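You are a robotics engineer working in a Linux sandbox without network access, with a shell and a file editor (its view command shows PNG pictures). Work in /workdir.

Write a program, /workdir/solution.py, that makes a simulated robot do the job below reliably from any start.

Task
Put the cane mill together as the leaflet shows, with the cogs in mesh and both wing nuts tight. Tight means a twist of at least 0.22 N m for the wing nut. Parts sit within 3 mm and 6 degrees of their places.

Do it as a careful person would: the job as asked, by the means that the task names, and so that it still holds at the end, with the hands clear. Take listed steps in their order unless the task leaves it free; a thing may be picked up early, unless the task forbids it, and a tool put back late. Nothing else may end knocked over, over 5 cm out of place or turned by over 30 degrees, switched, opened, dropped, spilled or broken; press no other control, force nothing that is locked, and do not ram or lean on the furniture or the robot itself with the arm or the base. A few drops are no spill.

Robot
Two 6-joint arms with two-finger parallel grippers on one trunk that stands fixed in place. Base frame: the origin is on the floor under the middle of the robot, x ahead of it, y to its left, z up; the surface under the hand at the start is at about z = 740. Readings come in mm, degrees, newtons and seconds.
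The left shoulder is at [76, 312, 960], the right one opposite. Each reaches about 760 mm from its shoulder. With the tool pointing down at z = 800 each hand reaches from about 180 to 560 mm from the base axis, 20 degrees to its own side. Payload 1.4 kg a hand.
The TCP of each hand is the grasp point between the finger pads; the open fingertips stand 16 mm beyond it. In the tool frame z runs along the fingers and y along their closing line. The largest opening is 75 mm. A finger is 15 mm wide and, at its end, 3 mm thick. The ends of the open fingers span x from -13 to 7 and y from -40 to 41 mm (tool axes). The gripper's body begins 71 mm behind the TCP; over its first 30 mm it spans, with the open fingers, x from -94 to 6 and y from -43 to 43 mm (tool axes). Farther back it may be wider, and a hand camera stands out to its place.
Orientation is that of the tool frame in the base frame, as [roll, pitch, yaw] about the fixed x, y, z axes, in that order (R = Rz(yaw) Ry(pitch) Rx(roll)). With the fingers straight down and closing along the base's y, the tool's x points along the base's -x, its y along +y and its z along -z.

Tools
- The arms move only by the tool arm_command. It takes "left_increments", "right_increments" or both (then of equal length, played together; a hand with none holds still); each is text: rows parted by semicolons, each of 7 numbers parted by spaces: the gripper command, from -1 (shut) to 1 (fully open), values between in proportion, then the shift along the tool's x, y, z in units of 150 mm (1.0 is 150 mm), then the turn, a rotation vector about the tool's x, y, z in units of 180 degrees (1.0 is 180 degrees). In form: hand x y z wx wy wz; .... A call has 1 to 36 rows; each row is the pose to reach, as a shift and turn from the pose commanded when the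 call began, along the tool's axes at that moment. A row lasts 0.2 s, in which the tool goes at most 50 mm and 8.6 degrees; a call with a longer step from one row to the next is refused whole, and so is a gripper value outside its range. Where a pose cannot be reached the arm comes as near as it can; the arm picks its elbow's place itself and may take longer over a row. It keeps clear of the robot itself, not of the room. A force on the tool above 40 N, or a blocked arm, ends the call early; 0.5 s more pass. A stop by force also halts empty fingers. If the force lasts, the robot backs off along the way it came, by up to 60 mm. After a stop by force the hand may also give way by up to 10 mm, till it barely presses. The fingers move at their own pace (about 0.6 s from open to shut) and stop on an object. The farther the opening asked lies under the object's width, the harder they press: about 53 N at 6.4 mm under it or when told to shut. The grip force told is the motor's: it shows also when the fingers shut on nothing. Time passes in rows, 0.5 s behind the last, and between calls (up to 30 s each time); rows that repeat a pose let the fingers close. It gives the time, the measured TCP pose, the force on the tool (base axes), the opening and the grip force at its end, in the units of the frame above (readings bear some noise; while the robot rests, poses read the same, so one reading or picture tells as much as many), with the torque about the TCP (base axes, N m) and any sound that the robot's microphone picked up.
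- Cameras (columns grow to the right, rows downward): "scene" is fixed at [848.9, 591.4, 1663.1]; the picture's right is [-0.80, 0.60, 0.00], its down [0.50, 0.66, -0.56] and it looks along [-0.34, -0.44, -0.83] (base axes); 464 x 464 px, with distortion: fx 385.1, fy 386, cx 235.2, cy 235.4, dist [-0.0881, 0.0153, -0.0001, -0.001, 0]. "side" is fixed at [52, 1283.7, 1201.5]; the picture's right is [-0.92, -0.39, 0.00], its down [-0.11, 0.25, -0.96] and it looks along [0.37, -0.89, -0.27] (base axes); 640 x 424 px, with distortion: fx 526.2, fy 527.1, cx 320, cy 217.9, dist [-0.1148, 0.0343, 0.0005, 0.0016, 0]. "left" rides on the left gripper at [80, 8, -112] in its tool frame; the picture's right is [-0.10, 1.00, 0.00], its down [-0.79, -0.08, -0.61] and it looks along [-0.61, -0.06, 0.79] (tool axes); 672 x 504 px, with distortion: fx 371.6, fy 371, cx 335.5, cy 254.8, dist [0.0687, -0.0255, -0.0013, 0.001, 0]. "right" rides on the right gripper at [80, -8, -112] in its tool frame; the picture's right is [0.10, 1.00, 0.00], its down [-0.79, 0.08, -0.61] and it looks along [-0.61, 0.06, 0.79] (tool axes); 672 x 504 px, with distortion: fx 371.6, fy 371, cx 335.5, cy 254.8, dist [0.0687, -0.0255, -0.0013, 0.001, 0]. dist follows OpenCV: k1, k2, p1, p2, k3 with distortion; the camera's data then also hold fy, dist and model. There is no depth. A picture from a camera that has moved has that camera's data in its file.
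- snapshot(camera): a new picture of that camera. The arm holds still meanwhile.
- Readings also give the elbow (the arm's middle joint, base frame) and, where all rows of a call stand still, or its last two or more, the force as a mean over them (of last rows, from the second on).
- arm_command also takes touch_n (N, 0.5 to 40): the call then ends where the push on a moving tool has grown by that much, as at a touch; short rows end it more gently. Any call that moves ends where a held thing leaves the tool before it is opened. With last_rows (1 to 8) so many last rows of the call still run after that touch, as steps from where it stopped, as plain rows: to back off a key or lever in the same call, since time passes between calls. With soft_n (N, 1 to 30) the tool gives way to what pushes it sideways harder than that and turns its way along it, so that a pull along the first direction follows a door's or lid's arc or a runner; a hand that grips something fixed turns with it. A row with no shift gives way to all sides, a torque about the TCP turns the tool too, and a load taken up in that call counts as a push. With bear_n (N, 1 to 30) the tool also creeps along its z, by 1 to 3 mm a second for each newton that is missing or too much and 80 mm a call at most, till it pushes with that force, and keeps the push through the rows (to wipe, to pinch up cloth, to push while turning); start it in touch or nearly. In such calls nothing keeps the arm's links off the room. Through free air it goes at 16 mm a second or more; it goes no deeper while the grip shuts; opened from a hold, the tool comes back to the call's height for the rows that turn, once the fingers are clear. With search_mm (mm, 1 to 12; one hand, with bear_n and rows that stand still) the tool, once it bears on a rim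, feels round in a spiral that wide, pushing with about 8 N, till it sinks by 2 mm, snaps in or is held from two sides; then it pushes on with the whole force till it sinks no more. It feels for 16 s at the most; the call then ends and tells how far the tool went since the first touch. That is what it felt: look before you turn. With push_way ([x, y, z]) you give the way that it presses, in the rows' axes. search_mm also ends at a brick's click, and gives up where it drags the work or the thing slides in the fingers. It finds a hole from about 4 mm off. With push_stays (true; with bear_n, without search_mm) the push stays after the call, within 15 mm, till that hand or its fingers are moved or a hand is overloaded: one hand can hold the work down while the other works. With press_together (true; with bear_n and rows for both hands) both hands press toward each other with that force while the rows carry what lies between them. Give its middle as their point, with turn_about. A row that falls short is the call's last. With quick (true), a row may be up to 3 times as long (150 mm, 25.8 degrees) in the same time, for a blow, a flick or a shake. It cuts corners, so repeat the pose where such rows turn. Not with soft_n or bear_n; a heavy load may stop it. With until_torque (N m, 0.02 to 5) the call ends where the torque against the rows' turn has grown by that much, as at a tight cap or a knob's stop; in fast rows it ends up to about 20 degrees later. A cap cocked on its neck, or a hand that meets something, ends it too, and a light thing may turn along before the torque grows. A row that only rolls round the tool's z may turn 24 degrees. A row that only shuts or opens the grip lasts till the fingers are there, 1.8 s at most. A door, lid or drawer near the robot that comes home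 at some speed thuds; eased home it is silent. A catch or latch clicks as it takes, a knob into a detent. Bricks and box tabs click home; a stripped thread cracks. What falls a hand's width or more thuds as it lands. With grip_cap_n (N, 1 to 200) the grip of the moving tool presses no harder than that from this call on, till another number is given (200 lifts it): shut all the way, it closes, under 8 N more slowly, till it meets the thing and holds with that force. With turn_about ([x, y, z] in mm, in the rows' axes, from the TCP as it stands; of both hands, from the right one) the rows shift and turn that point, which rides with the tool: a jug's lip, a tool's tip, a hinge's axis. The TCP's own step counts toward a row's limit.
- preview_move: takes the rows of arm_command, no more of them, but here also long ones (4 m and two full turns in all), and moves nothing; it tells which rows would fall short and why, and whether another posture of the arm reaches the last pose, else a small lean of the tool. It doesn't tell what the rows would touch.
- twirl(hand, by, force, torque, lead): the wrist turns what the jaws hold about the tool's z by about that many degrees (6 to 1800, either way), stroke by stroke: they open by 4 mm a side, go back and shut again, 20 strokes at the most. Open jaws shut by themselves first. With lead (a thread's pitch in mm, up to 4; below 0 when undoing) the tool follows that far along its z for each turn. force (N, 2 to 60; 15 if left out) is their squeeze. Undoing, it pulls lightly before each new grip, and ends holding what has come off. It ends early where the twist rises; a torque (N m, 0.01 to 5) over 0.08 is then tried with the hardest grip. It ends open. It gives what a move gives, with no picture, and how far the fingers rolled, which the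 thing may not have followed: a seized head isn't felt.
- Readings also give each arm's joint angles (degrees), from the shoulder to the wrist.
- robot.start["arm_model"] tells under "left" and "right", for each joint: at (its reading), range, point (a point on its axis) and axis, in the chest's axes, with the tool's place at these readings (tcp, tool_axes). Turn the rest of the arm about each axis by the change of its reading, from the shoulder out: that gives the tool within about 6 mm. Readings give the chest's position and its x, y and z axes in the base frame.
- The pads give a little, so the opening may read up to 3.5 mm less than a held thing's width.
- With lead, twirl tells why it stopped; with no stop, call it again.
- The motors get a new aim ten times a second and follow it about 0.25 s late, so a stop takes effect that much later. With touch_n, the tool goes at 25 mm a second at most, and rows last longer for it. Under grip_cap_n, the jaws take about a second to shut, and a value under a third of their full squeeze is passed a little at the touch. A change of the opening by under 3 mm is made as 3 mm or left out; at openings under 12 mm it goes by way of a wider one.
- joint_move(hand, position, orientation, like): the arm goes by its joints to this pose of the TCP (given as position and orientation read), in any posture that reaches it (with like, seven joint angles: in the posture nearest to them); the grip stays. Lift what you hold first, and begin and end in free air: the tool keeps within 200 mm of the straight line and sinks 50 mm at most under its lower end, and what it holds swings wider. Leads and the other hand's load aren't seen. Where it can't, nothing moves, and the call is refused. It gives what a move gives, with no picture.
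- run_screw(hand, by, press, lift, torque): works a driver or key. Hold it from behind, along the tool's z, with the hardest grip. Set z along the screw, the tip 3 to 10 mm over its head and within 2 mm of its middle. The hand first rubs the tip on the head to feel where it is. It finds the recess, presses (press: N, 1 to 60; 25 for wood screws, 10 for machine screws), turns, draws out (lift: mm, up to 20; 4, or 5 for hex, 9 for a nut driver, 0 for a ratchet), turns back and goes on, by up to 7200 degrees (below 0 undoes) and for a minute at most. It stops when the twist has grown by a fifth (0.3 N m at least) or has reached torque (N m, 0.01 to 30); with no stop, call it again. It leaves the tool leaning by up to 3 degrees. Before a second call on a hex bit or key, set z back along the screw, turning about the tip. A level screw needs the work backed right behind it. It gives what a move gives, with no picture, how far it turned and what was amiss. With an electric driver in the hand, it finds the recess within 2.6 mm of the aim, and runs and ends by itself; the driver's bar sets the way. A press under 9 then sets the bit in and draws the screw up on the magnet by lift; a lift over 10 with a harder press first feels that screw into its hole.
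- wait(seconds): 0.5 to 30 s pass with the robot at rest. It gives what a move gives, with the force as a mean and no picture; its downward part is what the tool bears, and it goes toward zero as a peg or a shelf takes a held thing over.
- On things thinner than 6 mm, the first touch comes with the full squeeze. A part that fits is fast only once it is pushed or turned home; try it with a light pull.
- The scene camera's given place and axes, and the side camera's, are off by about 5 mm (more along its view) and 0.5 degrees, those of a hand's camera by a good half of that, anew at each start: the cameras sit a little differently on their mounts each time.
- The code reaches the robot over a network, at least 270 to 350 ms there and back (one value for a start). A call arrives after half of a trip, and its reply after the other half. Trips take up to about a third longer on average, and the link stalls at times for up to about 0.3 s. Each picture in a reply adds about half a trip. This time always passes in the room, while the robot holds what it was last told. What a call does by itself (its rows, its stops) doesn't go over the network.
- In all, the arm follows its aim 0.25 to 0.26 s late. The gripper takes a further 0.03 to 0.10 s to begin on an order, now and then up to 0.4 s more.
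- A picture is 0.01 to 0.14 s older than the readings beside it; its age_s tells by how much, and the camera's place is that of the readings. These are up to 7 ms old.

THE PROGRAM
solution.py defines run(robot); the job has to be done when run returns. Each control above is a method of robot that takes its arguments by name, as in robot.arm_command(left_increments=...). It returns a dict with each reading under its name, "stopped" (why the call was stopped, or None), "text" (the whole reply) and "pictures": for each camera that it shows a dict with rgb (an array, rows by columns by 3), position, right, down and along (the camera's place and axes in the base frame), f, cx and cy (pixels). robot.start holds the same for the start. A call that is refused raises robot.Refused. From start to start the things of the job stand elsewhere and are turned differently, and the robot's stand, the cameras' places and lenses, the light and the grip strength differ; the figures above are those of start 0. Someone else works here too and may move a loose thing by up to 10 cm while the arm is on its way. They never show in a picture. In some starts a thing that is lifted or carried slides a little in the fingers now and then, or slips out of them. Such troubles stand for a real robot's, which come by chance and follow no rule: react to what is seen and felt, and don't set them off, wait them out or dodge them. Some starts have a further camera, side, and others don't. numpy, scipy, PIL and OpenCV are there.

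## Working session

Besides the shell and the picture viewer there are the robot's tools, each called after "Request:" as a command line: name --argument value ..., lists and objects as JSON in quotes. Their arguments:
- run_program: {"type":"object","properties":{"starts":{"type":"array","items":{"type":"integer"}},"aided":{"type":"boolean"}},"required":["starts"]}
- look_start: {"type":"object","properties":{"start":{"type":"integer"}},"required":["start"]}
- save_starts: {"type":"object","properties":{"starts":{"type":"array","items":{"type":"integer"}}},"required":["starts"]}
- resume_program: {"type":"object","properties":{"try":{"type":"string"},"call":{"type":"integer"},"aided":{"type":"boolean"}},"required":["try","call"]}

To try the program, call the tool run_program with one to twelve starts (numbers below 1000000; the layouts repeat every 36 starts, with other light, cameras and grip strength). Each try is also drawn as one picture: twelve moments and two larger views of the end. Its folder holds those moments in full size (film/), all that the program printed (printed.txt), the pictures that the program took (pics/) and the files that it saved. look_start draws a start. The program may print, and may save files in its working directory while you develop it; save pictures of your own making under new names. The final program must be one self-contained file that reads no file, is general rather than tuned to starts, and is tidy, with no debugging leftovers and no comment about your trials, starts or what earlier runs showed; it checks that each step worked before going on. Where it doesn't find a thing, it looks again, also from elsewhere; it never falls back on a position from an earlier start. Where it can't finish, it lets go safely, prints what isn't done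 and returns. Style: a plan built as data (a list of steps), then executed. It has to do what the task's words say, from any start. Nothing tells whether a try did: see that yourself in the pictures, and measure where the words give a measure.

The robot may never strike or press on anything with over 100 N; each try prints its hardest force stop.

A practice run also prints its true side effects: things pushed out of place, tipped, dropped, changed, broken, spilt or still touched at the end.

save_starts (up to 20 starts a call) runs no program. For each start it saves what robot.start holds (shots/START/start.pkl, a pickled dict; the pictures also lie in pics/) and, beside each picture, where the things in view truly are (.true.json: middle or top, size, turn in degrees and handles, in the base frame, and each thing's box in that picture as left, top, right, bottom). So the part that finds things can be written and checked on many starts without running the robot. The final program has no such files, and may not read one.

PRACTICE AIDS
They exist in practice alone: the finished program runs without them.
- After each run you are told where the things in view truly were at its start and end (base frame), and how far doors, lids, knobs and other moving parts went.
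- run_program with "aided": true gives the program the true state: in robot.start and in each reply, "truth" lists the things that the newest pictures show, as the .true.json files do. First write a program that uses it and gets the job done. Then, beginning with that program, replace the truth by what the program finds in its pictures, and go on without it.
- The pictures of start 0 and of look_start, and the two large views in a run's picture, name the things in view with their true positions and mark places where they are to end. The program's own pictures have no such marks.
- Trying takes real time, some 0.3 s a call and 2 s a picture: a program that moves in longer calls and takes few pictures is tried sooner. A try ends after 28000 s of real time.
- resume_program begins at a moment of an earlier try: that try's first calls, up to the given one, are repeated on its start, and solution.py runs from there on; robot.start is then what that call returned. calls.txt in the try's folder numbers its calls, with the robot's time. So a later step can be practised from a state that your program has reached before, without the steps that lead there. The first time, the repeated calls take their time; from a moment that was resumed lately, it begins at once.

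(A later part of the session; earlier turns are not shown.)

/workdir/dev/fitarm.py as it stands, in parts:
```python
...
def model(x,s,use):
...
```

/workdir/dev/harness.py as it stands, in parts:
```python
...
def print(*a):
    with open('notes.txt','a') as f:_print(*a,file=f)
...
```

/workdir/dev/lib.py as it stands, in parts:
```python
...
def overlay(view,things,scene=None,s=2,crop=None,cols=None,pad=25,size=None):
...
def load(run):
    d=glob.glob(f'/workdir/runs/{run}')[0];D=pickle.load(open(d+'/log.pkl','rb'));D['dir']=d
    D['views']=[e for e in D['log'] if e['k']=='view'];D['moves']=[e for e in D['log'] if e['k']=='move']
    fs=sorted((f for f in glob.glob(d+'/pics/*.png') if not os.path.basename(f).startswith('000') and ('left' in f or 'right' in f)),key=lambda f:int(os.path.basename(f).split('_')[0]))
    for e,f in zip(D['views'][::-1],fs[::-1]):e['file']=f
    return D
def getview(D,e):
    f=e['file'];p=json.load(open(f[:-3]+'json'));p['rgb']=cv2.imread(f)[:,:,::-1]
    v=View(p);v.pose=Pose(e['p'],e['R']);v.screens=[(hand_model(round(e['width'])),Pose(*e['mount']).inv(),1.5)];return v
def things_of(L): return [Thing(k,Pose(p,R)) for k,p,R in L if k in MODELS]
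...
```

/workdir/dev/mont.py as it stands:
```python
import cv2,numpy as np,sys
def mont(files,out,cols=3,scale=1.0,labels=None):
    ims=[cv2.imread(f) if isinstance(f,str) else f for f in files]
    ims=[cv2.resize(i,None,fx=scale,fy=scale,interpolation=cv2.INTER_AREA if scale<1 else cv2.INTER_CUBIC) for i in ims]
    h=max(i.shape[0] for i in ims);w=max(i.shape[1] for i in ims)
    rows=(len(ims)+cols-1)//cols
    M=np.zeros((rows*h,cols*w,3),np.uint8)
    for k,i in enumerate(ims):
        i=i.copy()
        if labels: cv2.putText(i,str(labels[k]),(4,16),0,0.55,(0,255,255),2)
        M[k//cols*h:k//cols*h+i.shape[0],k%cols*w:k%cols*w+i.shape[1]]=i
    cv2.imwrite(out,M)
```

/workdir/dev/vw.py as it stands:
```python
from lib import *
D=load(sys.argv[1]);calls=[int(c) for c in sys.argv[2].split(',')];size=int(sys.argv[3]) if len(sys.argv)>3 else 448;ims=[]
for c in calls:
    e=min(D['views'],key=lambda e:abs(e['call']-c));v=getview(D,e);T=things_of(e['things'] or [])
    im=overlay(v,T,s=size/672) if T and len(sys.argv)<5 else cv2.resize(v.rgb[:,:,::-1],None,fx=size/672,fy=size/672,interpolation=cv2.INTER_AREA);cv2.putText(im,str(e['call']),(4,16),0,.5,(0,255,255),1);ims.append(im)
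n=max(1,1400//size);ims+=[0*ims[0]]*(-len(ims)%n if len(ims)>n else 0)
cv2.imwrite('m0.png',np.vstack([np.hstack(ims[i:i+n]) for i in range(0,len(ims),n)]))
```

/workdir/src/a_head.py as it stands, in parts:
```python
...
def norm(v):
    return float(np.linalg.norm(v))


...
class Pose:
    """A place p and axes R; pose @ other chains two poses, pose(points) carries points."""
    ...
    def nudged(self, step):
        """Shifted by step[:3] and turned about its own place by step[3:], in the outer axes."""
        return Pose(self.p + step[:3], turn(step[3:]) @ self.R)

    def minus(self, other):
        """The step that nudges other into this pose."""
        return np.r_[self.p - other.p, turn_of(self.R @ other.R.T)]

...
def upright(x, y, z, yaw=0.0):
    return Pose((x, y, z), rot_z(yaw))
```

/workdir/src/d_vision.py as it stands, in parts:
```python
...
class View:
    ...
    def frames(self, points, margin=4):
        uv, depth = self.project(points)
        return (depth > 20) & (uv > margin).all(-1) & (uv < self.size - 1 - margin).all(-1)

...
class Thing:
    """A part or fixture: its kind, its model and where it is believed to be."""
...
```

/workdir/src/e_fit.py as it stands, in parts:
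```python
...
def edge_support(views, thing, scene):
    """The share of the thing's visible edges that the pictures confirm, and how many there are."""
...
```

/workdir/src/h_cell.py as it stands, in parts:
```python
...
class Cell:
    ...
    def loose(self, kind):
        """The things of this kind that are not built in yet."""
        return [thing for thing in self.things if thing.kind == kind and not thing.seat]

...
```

View /workdir/dev/m0.png

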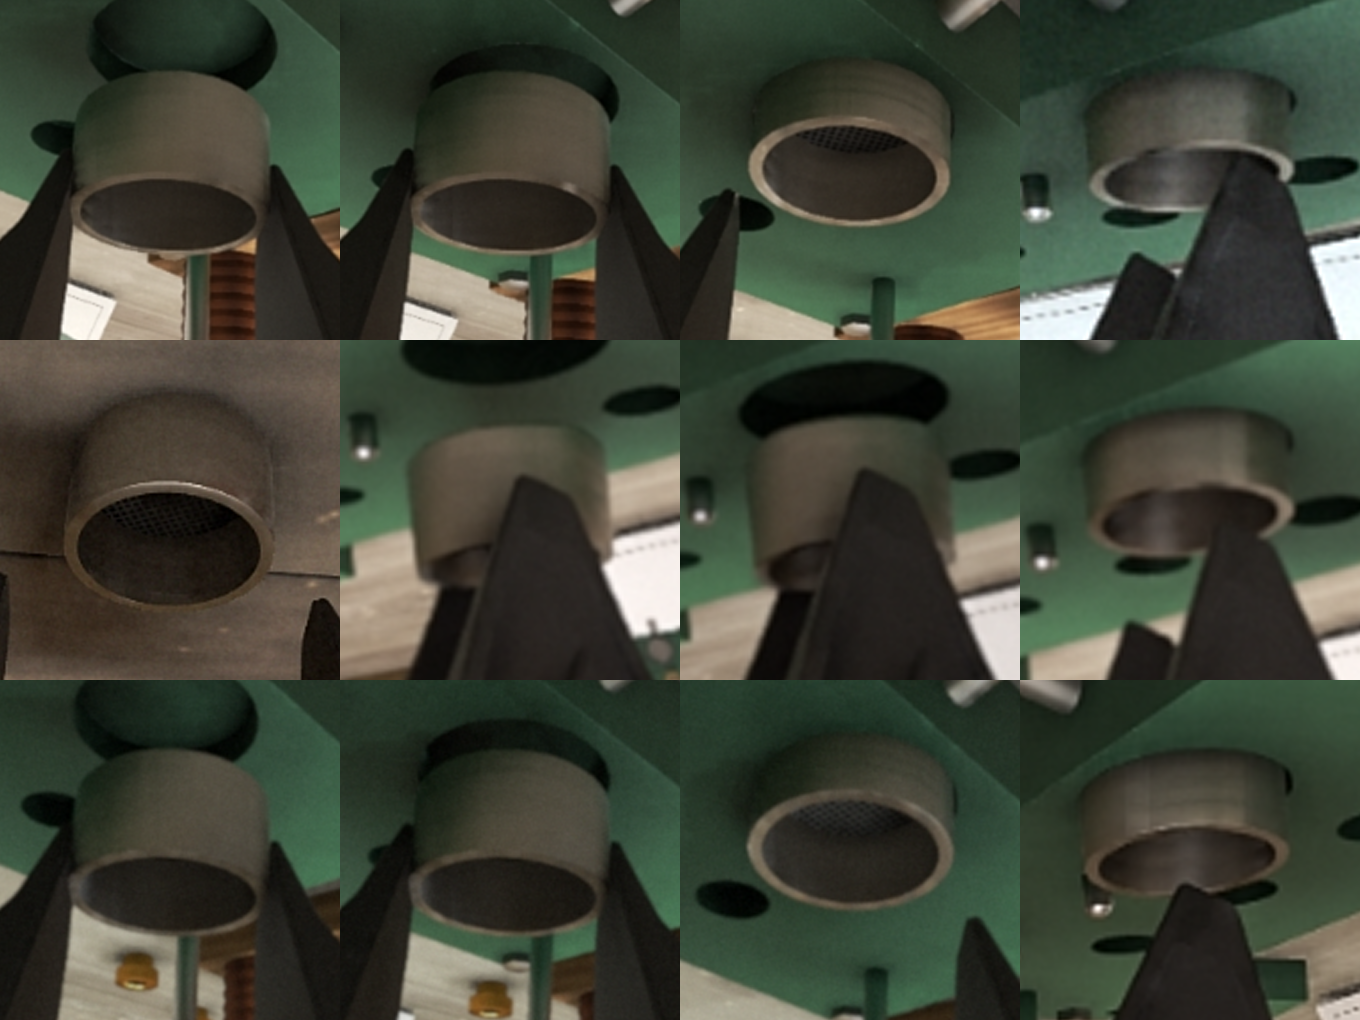

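```bash
cd /workdir; for s in 36 40 45 56 59 69; do echo -n "$s: "; awk '/^[a-z]/{if(n)printf "%s=%d ",n,c;n=$0;gsub(/ /,"_",n);c=0} / aimed /{c++}' runs/024_start$s/notes.txt | sed 's/_lower_bush/B/g;s/_roller/R/g;s/_post/P/g' | cut -c1-150; echo; done; sed -n '/^middle lower bush/,/^right lower bush/p' runs/024_start40/notes.txt | cut -c1-120;  sed -n '/^guide/,/^beam/p' runs/024_start45/notes.txt | cut -c1-120
```

```text
36: survey_34_[530.3__28.__774._]_21_[]=0 strainer=1 leftB=1 middleB=1 rightB=1 rightP=2 leftP=1 rightR=1 driveR=1 leftR=1 guide=1 beam=3 right_wing_nut=1

40: survey_36_[508.3__46.1_774._]_21_[]=0 strainer=1 leftB=4 middleB=1 rightB=1 rightP=2 leftP=1 rightR=1 driveR=1 leftR=2 guide=1 beam=1 right_wing_nut=3

45: survey_34_[527.7__40.__774._]_21_[]=0 strainer=1 leftB=1 middleB=4 rightB=1 rightP=1 leftP=1 rightR=1 driveR=1 leftR=1 guide=3 beam=1 right_wing_nut=3

56: survey_34_[518.8__56.2_774._]_21_[]=0 strainer=1 leftB=1 middleB=2 rightB=1 rightP=1 leftP=2 rightR=1 driveR=1 leftR=2 guide=3 beam=1 right_wing_nut=0

59: survey_34_[517.9__34.1_774._]_21_[]=0 strainer=1 leftB=1 middleB=1 rightB=1 rightP=1 leftP=2 rightR=1 driveR=1 leftR=1 guide=1 beam=0 

69: survey_36_[519.4__34.4_774._]_21_[]=0 strainer=1 leftB=1 middleB=1 rightB=1 rightP=2 leftP=2 rightR=1 driveR=1 leftR=1 guide=2 beam=5 right_wing_nut=1

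middle lower bush
    119 306 plan True left 4.3 [ 2.3 -1.3 -9.7] 0.0 0.0 17.0
    129 334 took 26.7 [ 0.7  0.3 -2.3] [1.7 0.5 1.1]
    134 353 staged [-0.1 -1.5 33. ] [ 0.8 -0.8 -0.2] F [-3.5  1.6 -1.1]
    137 356 looked [ 0.8  0.9 20.8] [-0.6  0.2  0.1] F [-4.4  2.6 -0.4]
    138 361 aimed 0.3 3.0 [ 2.2  3.1 23.8] [-0.2 -0.1  0.1] F [-0.6 -0.2 -0.5]
    139 363 sunk [-0.1 -1.1  4.5] [-1.7  0.8  0.1] F [-3.8  2.9 -0.5]
    140 365 pressed [-0.1 -1.   1.1] [-1.9  0.9  0.2] F [1.1 0.5 5.6]
    144 369 left [-0.3 -0.1  1.   0.  -0.6  0. ] 0.6 0.2 0.4 0.2
right lower bush
guide
    310 734 plan True right 10.0 [ 6.4 -0.  -7.7] 0.0 0.0 48.0
    319 756 took 65.5 [ 0.4  0.3 -1.9] [-0.   0.6  0.7]
    325 780 staged [-13.7 -15.8  40.9] [-1.2  0.3  0.2] F [-2.2 -2.3 -0.1]
    329 786 looked [ 0.3  0.1 16.8] [-0.   0.1  0.1] F [0.3 0.2 1.4]
    331 792 aimed 0.5 0.0 [-1.2  1.  16.6] [0.1 0.5 0.1] F [-0.2  0.4  0.7]
    332 794 sunk [ 0.5 -1.3  8.8] [-0.5 -0.2  0. ] F [-0.7 -1.2  1.7]
    333 796 pressed [ 0.5 -2.4  7.5] [-0.8 -0.2  0.2] F [-0.3 -0.2  6.4]
    337 800 looked [ 2.2 -1.3 17.7] [-0.1 -0.3 -0.1] F [0.3 0.  1.4]
    340 810 aimed 0.4 0.0 [-2.3  2.3 19.4] [0.7 0.5 0.4] F [-0.5  1.  -0.4]
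    341 812 sunk [-0.1 -0.8  8.7] [-0.3 -0.4  0.5] F [-1.8 -1.   2.9]
    342 814 pressed [-0.4 -1.9  7.3] [-0.5 -0.4  0.6] F [-0.9 -0.8  6.4]
    346 817 looked [-0.3 -4.9 21.1] [-0.7 -0.2  0.4] F [0.9 0.9 0. ]
    349 827 aimed 0.7 0.0 [-1.9  2.6 22.9] [0.7 0.4 0.2] F [-0.2 -0.7 -0.6]
    350 829 sunk [ 1.3 -0.9  9. ] [-0.4 -0.7  0.1] F [-0.9 -0.9  3. ]
    351 831 pressed [ 1.7 -1.5  7.9] [-0.7 -0.8  0.2] F [-1.6 -0.7  6.2]
      stopped stopped in row 2 (right hand): it sank and bears again, or is held from two sides; the com [[-11.3, -2.8, 
    352 844 searched [  4.2 -15.9   0.8] [-4.  -2.6  0.2] F [-0.1 -0.2  1.5]
    356 848 left [-0.9  1.7 -0.1  1.4 -2.   3.7] 0.4 0.2 0.2 0.2
beam
```

```bash
cd /workdir; sed -n '/^left lower bush/,/^middle lower bush/p' runs/024_start40/notes.txt | cut -c1-110; sed -n '/^middle lower bush/,/^right lower bush/p' runs/024_start45/notes.txt | cut -c1-110; sed -n '/^guide/,/^beam/p' runs/024_start56/notes.txt | cut -c1-110; sed -n '/^right post/,/^right roller/p' runs/024_start69/notes.txt | cut -c1-110; cd dev; python3 vw.py 024_start45 328,329,353,355,356 460
```

```text
left lower bush
    60 151 plan True left 3.6 [ 1.6 -0.6 -9.8] 0.0 0.0 17.0
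    70 176 took 26.4 [ 0.4  0.5 -2.4] [-0.4 -0.1 -0.5]
    76 198 staged [ -2.4 -20.6  42.8] [ 0.1 -0.2  0.2] F [-4.   1.   0.2]
    80 203 looked [ 0.  -3.3 21.7] [-0.6  0.1 -0. ] F [-4.4  1.9 -1.1]
    83 213 aimed 0.5 4.0 [ 1.2  2.3 20.4] [ 0.9  0.4 -0. ] F [-0.4  0.8 -0.5]
    84 215 sunk [ 0.  -1.  10.7] [-0.1  0.8 -0.1] F [-1.6  0.8  2.8]
    85 217 pressed [-0.2 -1.4  9.3] [-0.3  0.9 -0.1] F [-3.   1.4  7.3]
    89 221 looked [-0.6 -0.5 22.4] [-0.1  0.3  0. ] F [ 4.  -1.8 -1.1]
    92 230 aimed 0.4 4.0 [ 0.8  1.3 16.7] [ 0.7  0.6 -0.1] F [ 1.   0.  -0.2]
    93 232 sunk [-0.4 -2.3  9.1] [-0.2  1.  -0.2] F [-4.3  2.7  2.3]
    94 234 pressed [-0.4 -2.2  8.2] [-0.3  1.  -0.2] F [-0.4 -0.2  7.2]
    98 238 looked [-0.6 -0.9 19.8] [-0.5  0.3  0. ] F [0.3 0.1 0.5]
    101 248 aimed 1.4 4.0 [-0.6 -0.3 13.7] [ 0.   0.6 -0. ] F [1.  0.5 0.2]
    102 249 sunk [-1.  -1.2 10.4] [-0.2  0.7 -0. ] F [-3.9  1.8  1.1]
    103 251 pressed [-0.8 -1.6  9.3] [-0.4  0.7 -0.1] F [-3.   0.6  6.8]
      stopped it fell short []
    105 269 searched [-0.2 -1.2 11.5] [1.1 1.8 0.1] F [-2.4  0.9 -0.8]
    109 273 looked [-0.8 -2.3 19.3] [-0.3  0.1  0.2] F [-1.2  0.3  0.5]
    112 283 aimed 1.7 4.0 [ 0.3 -0.5 14.9] [0.6 0.4 0.1] F [-0.6  0.  -1. ]
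    113 284 sunk [-0.7 -2.  10.5] [0.2 0.6 0.1] F [-3.6  2.5  1.4]
    114 286 pressed [-0.5 -2.3  9.6] [0.1 0.5 0.1] F [-0.8 -0.2  7.4]
      stopped stopped in row 2 (left hand): it sank and bears again, or is held from two sides; the comm [[1.8
    115 302 searched [ 2.7 -0.8  3.8] [-2.6  2.6 -0.2] F [-1.6  0.2  1.5]
    119 306 left [ 0.  -0.5  0.7  0.4  0.   0. ] 0.6 0.2 0.3 0.2
middle lower bush
middle lower bush
    89 218 plan True left 5.0 [ 3.7 -2.1 -9.1] 0.0 0.0 17.0
    101 255 took 26.3 [-0.6 -0.4 -1.4] [-0.9  0.1 -0. ]
    105 268 staged [-0.9  2.9 32.9] [-0.1  0.1  0.2] F [-4.3  2.7 -0.5]
    108 272 looked [-3.7 -1.9 20. ] [-1.3  0.6  0.4] F [ 0.8 -0.2  1.3]
    111 281 aimed 0.3 3.0 [ 1.2  2.7 21.6] [-0.7 -1.1  0.1] F [ 1.2 -0.3 -0.1]
    112 283 sunk [-1.5 -0.5 10.3] [-1.8 -0.5  0.2] F [-0.5  0.6  2.1]
    113 285 pressed [-2.1 -0.8  9.2] [-1.9 -0.2  0.1] F [-2.4  2.5  6.6]
    117 289 looked [-2.8  0.1 20.3] [-0.8  0.2  0.4] F [ 0.  -0.3 -0.2]
    120 298 aimed 0.3 3.0 [ 1.4  2.5 21.2] [-0.6 -1.5  0. ] F [ 1.  -1.3  0. ]
    121 300 sunk [-0.5 -1.  10.6] [-1.7 -1.   0. ] F [-1.1  0.1  2.9]
    122 302 pressed [-0.9 -1.6  9.4] [-1.8 -0.8 -0. ] F [-3.6  0.9  7.6]
    126 306 looked [-3.   0.1 19.5] [-0.5  0.1  0.3] F [1.5 0.3 0.8]
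    129 316 aimed 0.3 3.0 [ 1.2  2.7 21. ] [-0.3 -1.6 -0.1] F [ 1.8 -1.7 -0.6]
    130 318 sunk [-0.9 -0.4 10.6] [-1.4 -1.1 -0.2] F [-0.9 -0.4  1.2]
    131 320 pressed [-1.4 -0.8  9.9] [-1.5 -0.8 -0.1] F [-4.9  1.8  6.7]
      stopped it fell short []
    133 338 searched [-0.5 -2.3 11.6] [-0.4  0.4  1. ] F [-1.4  1.   0.2]
    137 341 looked [ 0.3 -5.1 19. ] [-0.6  0.4 -0.2] F [-0.1 -0.5  1. ]
    140 350 aimed 0.9 3.0 [ 0.8  2.  20.9] [1.  0.5 0.2] F [0.  0.1 0. ]
    141 353 sunk [-1.3 -1.2 10.7] [-0.   1.1  0.2] F [-0.5  0.2  2. ]
    142 355 pressed [-2.  -2.   9.9] [-0.1  1.3  0.2] F [-1.9  0.1  6.9]
      stopped stopped in row 2 (left hand): it sank and bears again, or is held from two sides; the comm [[2.1
    143 369 searched [ 1.5 -1.1  2. ] [-2.5  3.2  0.4] F [ 0.6 -0.2  0.9]
    147 373 left [-0.4 -0.5  1.1 -0.3 -0.5 -0. ] 0.6 0.2 0.4 0.2
right lower bush
guide
    300 707 plan True right 18.3 [ 8.2  0.3 -5.7] 0.0 0.0 48.0
    309 728 took 65.3 [ 0.4  0.5 -1.6] [-0.   0.3  1.1]
    315 755 staged [  2.5 -13.8  38.8] [-9.7  0.3  0.2] F [0.6 0.5 0.2]
    318 759 looked [ 1.   1.5 18.6] [-0.2  0.2  0. ] F [ 0.5 -0.1  0.8]
    321 769 aimed 1.7 0.0 [-3.5  1.2 17.9] [-0.5  1.6  0. ] F [ 0.2 -1.2  0. ]
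    322 771 sunk [-1.3 -0.4 10. ] [-0.9  0.8 -0. ] F [-3.5 -2.1  4.5]
    323 773 pressed [-0.5 -0.5  8.7] [-1.1  0.6  0. ] F [-3.4 -2.1  8.8]
    327 777 looked [ 2.8 -1.4 15.7] [ 1.1 -1.7  0.9] F [ 0.3 -0.4  0.7]
    330 788 aimed 5.5 0.0 [-2.5  8.1 23.2] [  5.1  16.7 -15.6] F [-1.  -0.9 -0.6]
    331 791 sunk [-1.7  6.3 17.4] [  4.7  16.1 -15.4] F [-1.  -0.8  1.3]
    332 793 pressed [-0.8  6.1 15.9] [  4.6  15.8 -15.4] F [-2.  -1.   7.8]
    336 798 looked [-0.2 -0.7 18.3] [ 1.1 -0.  -0.4] F [-0.1  1.3  0.4]
    338 805 aimed 0.5 0.0 [-3.3  2.5 22.5] [ 2.  -0.   0.3] F [ 0.5 -0.3  0.1]
    339 808 sunk [-0.5 -0.3 10.2] [ 1.1 -1.1  0.4] F [-3.4 -1.8  2.8]
    340 809 pressed [-0.7 -1.4  5.6] [ 0.8 -1.5  0.7] F [-0.2 -1.7  5.1]
      stopped it fell short []
    342 828 searched [-2.2 -1.   2.5] [ 1.  -2.2  0.7] F [-2.4 -1.4  3.8]
    343 829 home [-0.8  0.   1.6] [ 0.3 -1.   1. ] F [0.3 1.4 3. ]
    347 833 left [ 0.2 -0.2 -0.1  0.6  0.4  1.8] 0.6 0.4 0.4 0.4
beam
right post
    145 358 plan True left 10.4 [ 7.7 -0.  -6.4] 0.0 0.0 56.0
    157 384 took 29.4 [-0.5 -0.2 -2. ] [ 0.2  0.  -0.1]
    162 402 staged [ -1.    2.4 140.1] [ 0.1 -0.4  0.1] F [-1.   0.6 -0.7]
    165 405 looked [ -3.   -0.8 118. ] [-0.5  0.6  0.3] F [ 2.  -1.9  0.3]
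    168 415 aimed 0.5 0.0 [ -0.2   0.3 117.7] [-0.8 -0.1 -0.4] F [-0.4 -0.7  0. ]
    169 417 sunk [  0.2   0.6 113.6] [-1.   0.1 -0.5] F [-1.9  2.  -0.2]
    170 419 pressed [  0.7  -0.7 112.3] [-1.   0.3 -0.6] F [-1.2  0.5  5.2]
    174 422 looked [  0.1  -0.  118.7] [-0.5  0.3 -0. ] F [ 4.4 -4.2  0. ]
    174 422 aimed 0.4 0.0 [  0.1  -0.  118.7] [-0.5  0.3 -0. ] F [ 4.4 -4.2  0. ]
    175 426 sunk [ -0.2   0.2 109.8] [-1.   0.9 -0.1] F [-2.2  2.5 -1.1]
    176 428 pressed [-1.6 -1.3 95.3] [-2.   1.8 -0.1] F [ 1.2 -1.1  0.7]
    177 431 home [ 0.3 -0.9 -1.8] [-0.3  0.2  0.1] F [-1.6  0.3  6.2]
    181 435 left [ 1.2  0.3 -0.9  0.1  0.7  0.1] 0.7 0.5 0.5 0.2
left post
    181 435 plan True left 6.3 [ 4.2 -0.  -9.1] 0.0 0.0 56.0
    192 461 took 29.4 [ 0.5  0.1 -1.8] [-0.  -0.3  0.5]
    195 467 staged [ -1.1  -1.6 139.9] [0.3 0.4 1. ] F [-4.2  1.6 -2.9]
    198 471 looked [  1.7   0.4 120.7] [ 0.5 -0.5 -0.6] F [ 0.5 -0.2  0.9]
    201 480 aimed 0.9 0.0 [ -0.6   0.8 121.7] [ 0.7  0.1 -0.4] F [ 1.1  0.4 -0.2]
    202 482 sunk [ -0.7  -0.9 111.1] [-0.6  0.5 -0.4] F [-2.8  0.7  0.8]
    203 484 pressed [ -0.8  -0.9 110.3] [-0.7  0.6 -0.4] F [-3.3 -0.1  4.8]
    207 488 looked [ -0.1   0.3 120.4] [-0.2 -0.1 -0.3] F [ 3.1 -1.1  0.7]
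    207 488 aimed 0.5 0.0 [ -0.1   0.3 120.4] [-0.2 -0.1 -0.3] F [ 3.1 -1.1  0.7]
    208 491 sunk [ -0.2  -1.1 109.7] [-1.4  0.5 -0.4] F [-3.5  0.7 -0.3]
    209 493 pressed [ -0.4  -1.6 108.1] [-1.6  0.6 -0.3] F [-2.1  0.8  3.2]
    210 497 home [ 0.1 -1.1 -5.5] [-0.5  0.2  0.1] F [ 0.4 -0.7  4.3]
    214 501 left [-0.6  0.4 -0.6 -0.  -0.1  0.1] 0.6 0.5 0.5 0.1
right roller
```

View /workdir/dev/m0.png

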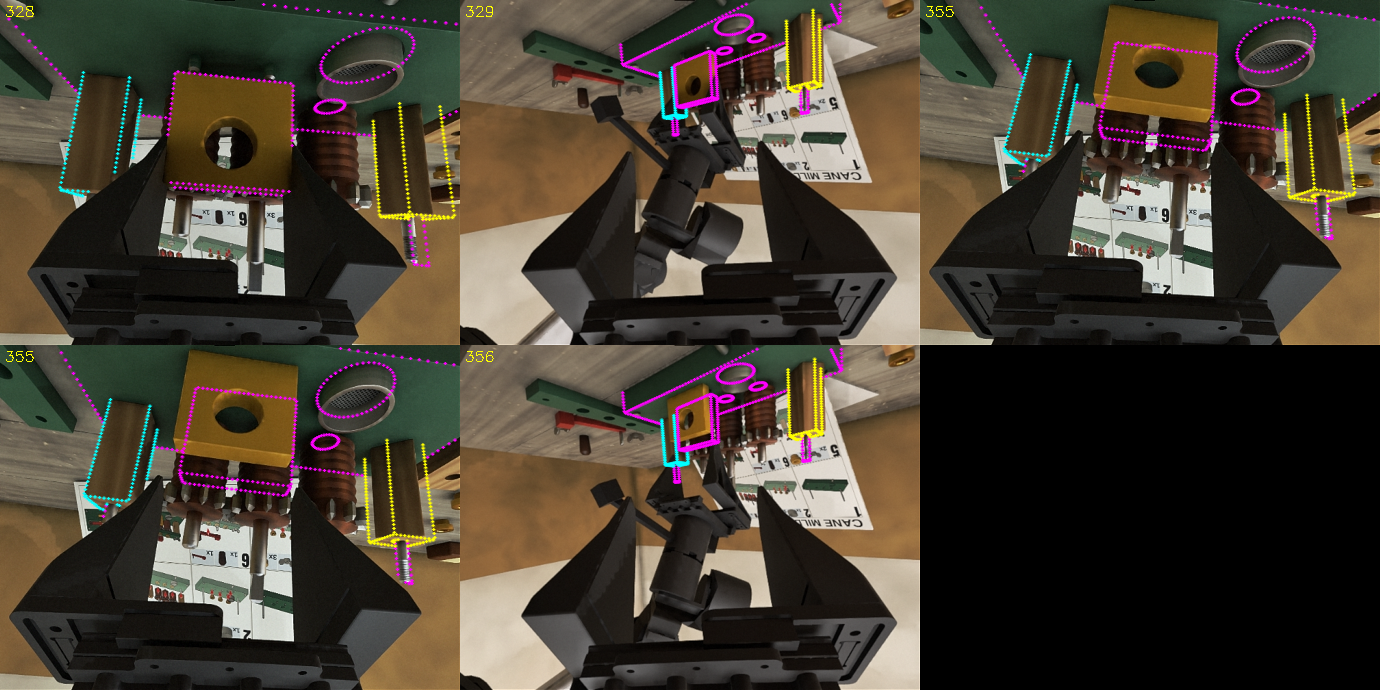

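```bash
cd /workdir/dev; cat > an4.py <<'E'
from lib import *
for r in sys.argv[1:]:
    D=load(r);out=[]
    built=[]
    for e in D['views']:
        if 'look' not in e['caller'] or not e.get('things'):continue
        v=getview(D,e);T=things_of(e['things']);M=[t for t in T if t.kind in('bed','post')and norm((t.pose.p-T[0].pose.p)[2:])<3]
        S=[edge_support([v],t,T) for t in M];s=sum(a*(b+3) for a,b in S)/sum(b+3 for a,b in S)
        d=v.pose.minus(Pose(*e['p0']))
        out.append(f"{e['call']}{e['arm'][0]}:{s:.2f}/{norm(d[:3]):.0f}")
    print(r,' '.join(out))
E
python3 an4.py 024_start45 024_start56 | cut -c1-1900
```

```text
024_start45 46r:0.79/2 47l:0.72/2 49r:0.79/1 50l:0.71/0 60r:0.77/3 61l:0.66/1 76l:0.66/3 77r:0.71/3 80l:0.65/2 81r:0.72/1 88l:0.60/1 89r:0.65/2 104l:0.59/3 105r:0.66/3 107l:0.56/2 108r:0.65/0 116l:0.56/0 117r:0.66/1 125l:0.54/0 126r:0.66/1 136l:0.55/2 137r:0.66/1 146l:0.46/1 147r:0.62/1 162l:0.52/2 163r:0.58/3 165l:0.45/1 166r:0.56/0 173l:0.38/2 174r:0.51/1 190l:0.41/3 191r:0.41/6 193l:0.60/2 194r:0.44/1 203l:0.52/3 204r:0.32/6 217l:0.53/2 218r:0.35/6 220l:0.48/4 221r:0.36/4 228l:0.32/3 229r:0.34/1 242l:0.53/8 243r:0.46/2 245l:0.51/3 246r:0.48/1 252l:0.53/3 253r:0.45/1 266l:0.39/3 267r:0.46/2 270l:0.45/3 271r:0.46/1 278l:0.40/2 279r:0.43/1 294l:0.43/5 295r:0.41/2 299l:0.26/3 300r:0.40/3 309l:0.30/2 310r:0.37/1 324r:0.34/2 325l:0.36/5 328r:0.28/3 329l:0.35/5 336r:0.29/0 337l:0.35/1 345r:0.34/3 346l:0.35/3 355r:0.39/1 356l:0.37/1 370r:0.22/1 371l:0.37/1 374r:0.15/1 375l:0.37/0 383r:0.35/3 384l:0.39/3 398r:0.45/2 399l:0.35/1 401r:0.44/5 402l:0.35/0 410r:0.43/2 411l:0.35/1 416r:0.41/0 417l:0.35/1 427r:0.44/2 428l:0.35/0 430r:0.46/5 432r:0.60/2 436r:0.48/3 440r:0.51/2 443r:0.36/3 447r:0.51/3 451r:0.38/4 455r:0.49/4 459r:0.51/2 462r:0.50/0 466r:0.50/0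 470r:0.50/1 474r:0.49/1 477r:0.47/2 480r:0.48/1 484r:0.50/1 488r:0.50/1 491r:0.31/5 495r:0.50/5 499r:0.50/1 503r:0.45/2 507r:0.50/3 511r:0.49/1 515r:0.47/1 519r:0.49/1 523r:0.47/1 527r:0.49/1 531r:0.46/2 534r:0.42/2 538r:0.31/2 544r:0.14/5 579l:0.16/3 580r:0.35/4 582l:0.18/4 583r:0.31/5 591l:0.29/4 592r:0.34/4 600l:0.25/2 601r:0.31/2 611l:0.28/3 612r:0.33/2 621l:0.38/8 622r:0.60/3 625l:0.38/5 627l:0.28/4 630l:0.31/1 634l:0.34/3 637l:0.34/2 641l:0.34/2 645l:0.36/2 649l:0.32/1 652l:0.36/1 656l:0.32/2 659l:0.29/2 663l:0.32/2 666l:0.34/3 670l:0.34/1 673l:0.30/2 677l:0.31/1 680l:0.33/1 684l:0.32/1 687l:0.34/1 690l:0.31/1 693l:0.37/2 696l:0.34/2 700l:0.36/2 703l:0.35/0 707l:0.36/1 711l:0.36/1 714l:0.34/1 718l:0.36/1 722l:0.37/1 726l
024_start56 48r:0.77/2 49l:0.71/1 51r:0.75/1 52l:0.62/0 59r:0.71/1 60l:0.65/1 76l:0.69/3 77r:0.68/3 80l:0.71/2 81r:0.71/1 88l:0.66/3 89r:0.65/2 104l:0.32/6 105r:0.65/3 107l:0.40/2 108r:0.64/0 116l:0.60/4 117r:0.65/1 123l:0.50/1 124r:0.59/1 139l:0.41/5 140r:0.55/4 142l:0.51/2 143r:0.54/1 150l:0.42/2 151r:0.50/1 167l:0.32/1 168r:0.52/3 170l:0.55/2 171r:0.53/4 180l:0.48/4 181r:0.26/2 194l:0.38/2 195r:0.47/7 197l:0.30/1 198r:0.51/4 206l:0.28/1 207r:0.52/2 214l:0.45/2 215r:0.40/2 229l:0.52/5 230r:0.51/3 232l:0.58/2 233r:0.51/0 238l:0.58/3 239r:0.50/1 251l:0.42/4 252r:0.50/1 255l:0.44/3 256r:0.50/0 264l:0.44/1 265r:0.48/1 278l:0.49/4 279r:0.46/1 282l:0.35/3 283r:0.47/1 291l:0.36/1 292r:0.46/0 299l:0.36/2 300r:0.44/0 314r:0.34/4 315l:0.46/4 317r:0.26/1 318l:0.44/1 326r:0.29/2 327l:0.44/2 335r:0.31/3 336l:0.44/2 346r:0.36/6 347l:0.48/2 362r:0.26/4 363l:0.52/1 366r:0.06/6 367l:0.53/1 376r:0.14/4 377l:0.53/2
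```

```bash
cd /workdir/dev; cat fake.py | head -20; cat > an5.py <<'E'
from lib import *
run,cp=sys.argv[1:3];D=load(run)
S=pickle.load(open(D['dir']+f'/cp_{cp}.pkl','rb'))
T=[Thing(d['kind'],Pose(*d['pose'][1:])) for d in S['things']]
for t,d in zip(T,S['things']):t.seat=d['seat']
h=[T[a['held']] for a in S['arms'].values() if a['held'] is not None][0]
marks=[T[0]]+[t for t in T if t.seat and t.kind in LANDMARKS];ims=[]
for c in map(int,sys.argv[3].split(',')):
    e=[e for e in D['views'] if e['call']==c][0];v=getview(D,e)
    h.pose=[t for t in things_of(e['things']) if t.kind==h.kind][0].pose
    def sup():
        S=[edge_support([v],t,T) for t in marks];return np.array(S).ravel()
    P=v.pose;print(c,'logged',sup());ims.append(overlay(v,marks,T,s=1));rel=P.inv()@h.pose
    best=[]
    for k in range(12):
        v.pose=P.nudged(np.random.default_rng(k).normal(0,1,6)*(4,4,4,1,1,1));h.pose=v.pose@rel
        fit([v],marks,T,{v:loose(3,3,3,1,1,1)},(8,6,4,3,2,1.5));fit([v],marks,T,{v:loose(3,3,3,1,1,1)},(4,3,2,1.5,1,1))
        s=sup();best.append((s[::2]@s[1::2],v.pose));print('  ',v.pose.minus(P),s[::2])
    v.pose=max(best,key=lambda b:b[0])[1];h.pose=v.pose@rel;ims.append(overlay(v,marks,T,s=1))
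cv2.imwrite('m0.png',np.vstack([np.hstack(ims[i:i+2]) for i in range(0,len(ims),2)]))
E
python3 an5.py 024_start45 guide_held 328,345
```

```text
"""a kinematic stand-in for the robot, for dry runs"""
from lib import *
class Fake:
    class Refused(Exception):pass
    def __init__(s,n):
        s.start=pickle.load(open(f'/workdir/shots/{n}/start.pkl','rb'));s.r=dict(s.start);s.rows=0;s.calls=0
        s.cmd={h:Pose(s.r[h+'_position'],Rotation.from_euler('xyz',s.r[h+'_orientation'],degrees=True).as_matrix()) for h in('left','right')}
    def arm_command(s,**a):
        for h in s.cmd:
            if h+'_increments' in a:
                rows=np.array([r.split() for r in a[h+'_increments'].split(';')],float);s.rows+=len(rows);s.calls+=1
                P=[Pose(r[1:4]*150,turn(r[4:]*180)) for r in rows]
                for x,y in zip([Pose()]+P,P):
                    d=y.minus(x)/(3 if a.get('quick') else 1);assert norm(d[:3])<50 and norm(d[3:])<8.6
                s.cmd[h]=s.cmd[h]@P[-1];s.r[h+'_position']=list(s.cmd[h].p);s.r[h+'_orientation']=Rotation.from_matrix(s.cmd[h].R).as_euler('xyz',degrees=True);s.r[h+'_width']=(rows[-1,0]+1)*37.5
        s.r.update(stopped=None,text='');return dict(s.r)
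    def snapshot(s,camera): return s.start
328 logged [  0.25  84.4    0.35  71.4    0.32 101.2 ]
   [ 1.78  1.03  1.69  0.16  0.2  -0.05] [0.23 0.43 0.32]
   [-3.67  2.54  0.48 -0.46 -0.14  0.19] [0.57 0.39 0.15]
   [ 0.99 -0.62 -7.72 -2.58 -0.07  0.85] [0.24 0.14 0.16]
   [  7.95 -11.95  -1.43   0.26  -0.94   0.12] [0.04 0.17 0.16]
   [-1.51  9.53 10.97 -0.25 -0.08 -2.12] [0.06 0.32 0.27]
   [ -4.61 -11.5   -1.91   1.27   0.75   1.07] [0.16 0.16 0.15]
   [  1.54   7.67 -11.73   0.22   0.79   1.36] [0.21 0.17 0.29]
   [ 1.78  2.07  0.51 -0.17  0.25 -0.7 ] [0.27 0.38 0.11]
   [ -3.24 -13.22  -3.49   0.91  -1.1    1.43] [0.27 0.18 0.19]
   [-0.58  7.37 -8.34 -0.44  0.56 -1.58] [0.14 0.33 0.25]
   [-2.21 -7.63 -4.99  0.68 -1.26  1.25] [0.37 0.06 0.3 ]
   [ 1.19  3.08  2.42  0.04  0.35 -0.53] [0.23 0.36 0.34]
345 logged [  0.66  84.2    0.43  75.6    0.15 106.2 ]
   [-0.36  2.8   3.12  0.17  0.52 -0.63] [0.33 0.54 0.13]
   [ 0.49 -0.98  4.38  0.04  1.45  0.5 ] [0.28 0.51 0.13]
   [ -3.13  -1.34 -11.5   -2.99  -1.26   1.55] [0.43 0.26 0.14]
   [ 10.31 -11.7   -0.58   0.35  -0.05  -0.36] [0.06 0.19 0.31]
   [-0.8   5.55 13.84  0.47  0.64 -1.33] [0.11 0.5  0.06]
   [-6.28 -7.41 -3.9   0.9  -0.37  0.4 ] [0.27 0.1  0.11]
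   [  2.81  14.21 -16.59  -0.07  -0.22  -0.76] [0.18 0.19 0.35]
   [ 0.78  1.03 -2.54  0.25 -0.39 -1.27] [0.22 0.12 0.36]
   [-6.43 -6.81 -5.06  0.27 -1.91 -0.37] [0.09 0.19 0.3 ]
   [ 0.21 -3.33 -6.42  0.7   2.09  0.96] [0.2  0.53 0.05]
   [-0.69 -0.29 -0.06 -0.   -0.07  0.17] [0.5  0.47 0.11]
   [-0.54  5.76  5.37  0.2   0.89 -1.29] [0.29 0.63 0.11]
```

View /workdir/dev/m0.png

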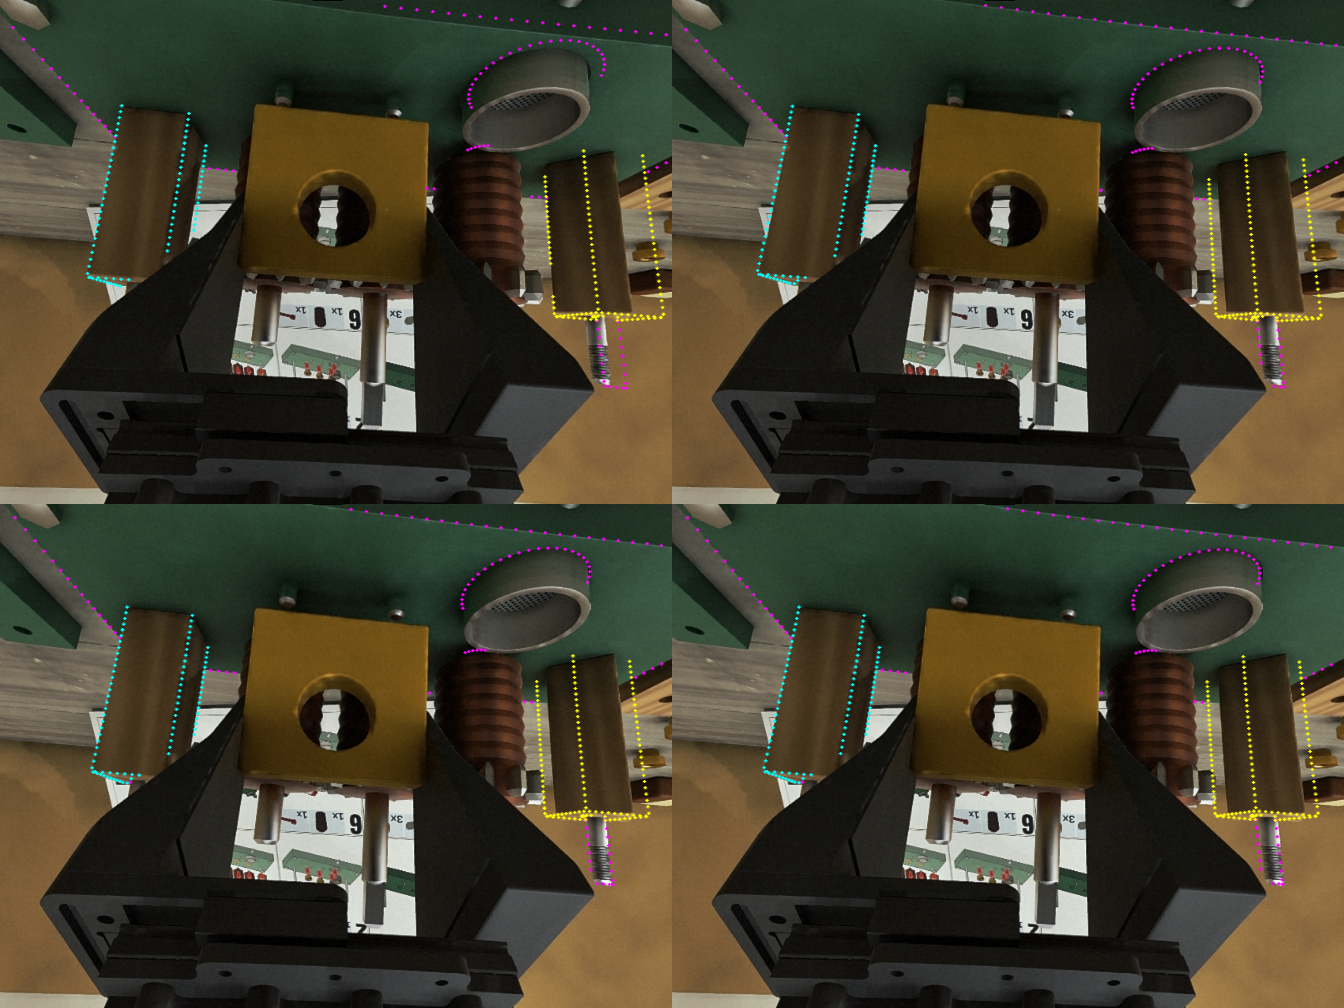

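```bash
cd /workdir; sed -n '/^right post/,/^guide/p' runs/024_start45/notes.txt | grep -E '^[a-z]|plan|left|home' | cut -c1-110; cd dev; cat > an6.py <<'E'
from lib import *
D=load(sys.argv[1]);a,b=map(int,sys.argv[2:4]);B=Pose(*D['bed']);ims=[]
t=Thing('post',B@upright(float(sys.argv[4]),0,0))
for e in D['views']:
    if a<=e['call']<=b:
        v=getview(D,e)
        if v.frames(t.pose(t.model.corners)).mean()>.7 and e['arm'][0] in sys.argv[5]:
            im=overlay(v,[t],crop='auto',size=230);cv2.putText(im,str(e['call'])+e['arm'][0],(4,16),0,.5,(0,255,255),1);ims.append(cv2.resize(im,(230,230)))
ims=ims[:24];ims+=[0*ims[0]]*(-len(ims)%6)
cv2.imwrite('m0.png',np.vstack([np.hstack(ims[i:i+6]) for i in range(0,len(ims),6)]))
E
python3 an6.py 024_start45 225 330 -112 lr
```

```text
right post
    174 441 plan True left 10.5 [ 7.7 -0.  -6.4] 0.0 0.0 56.0
    200 506 home [-0.4 -1.7 -0.5] [-0.   0.4  0.3] F [-1.   0.8  6. ]
    204 510 left [ 1.1  0.1 -0.9 -0.   0.5  0. ] 0.6 0.4 0.4 0.2
left post
    204 510 plan True left 5.6 [ 4.2 -0.  -9.1] 0.0 0.0 56.0
    225 558 home [-0.2  0.2 -7.3] [-0.1  0.5 -0.5] F [1.2 0.  4.4]
    229 562 left [ 1.5  0.2 -1.   0.1 -0.  -0.2] 0.6 0.5 0.4 0.1
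right roller
    229 562 plan True left 5.5 [ 5.8 -2.7 -7.7] 0.0 0.0 104.0
    253 610 left [-0.1 -0.4  0.4 -0.5  0.5  0. ] 0.6 0.4 0.3 0.3
drive roller
    253 610 plan True left 5.3 [ 4.7 -1.7 -8.7] 0.0 0.0 106.0
    279 662 left [ 0.4  0.7  0.5 -0.3  0.2  1.9] 0.7 0.4 0.4 0.3
left roller
    279 662 plan True left 4.7 [ 3.1 -1.5 -9.4] 0.0 0.0 104.0
    306 731 home [-1.2  1.7 -0.6] [0.5 0.  0.1] F [ 3.1 -1.3  3.5]
    310 734 left [ 0.9 -0.4  0.7 -0.4 -0.3  0.6] 0.6 0.4 0.3 0.2
guide
```

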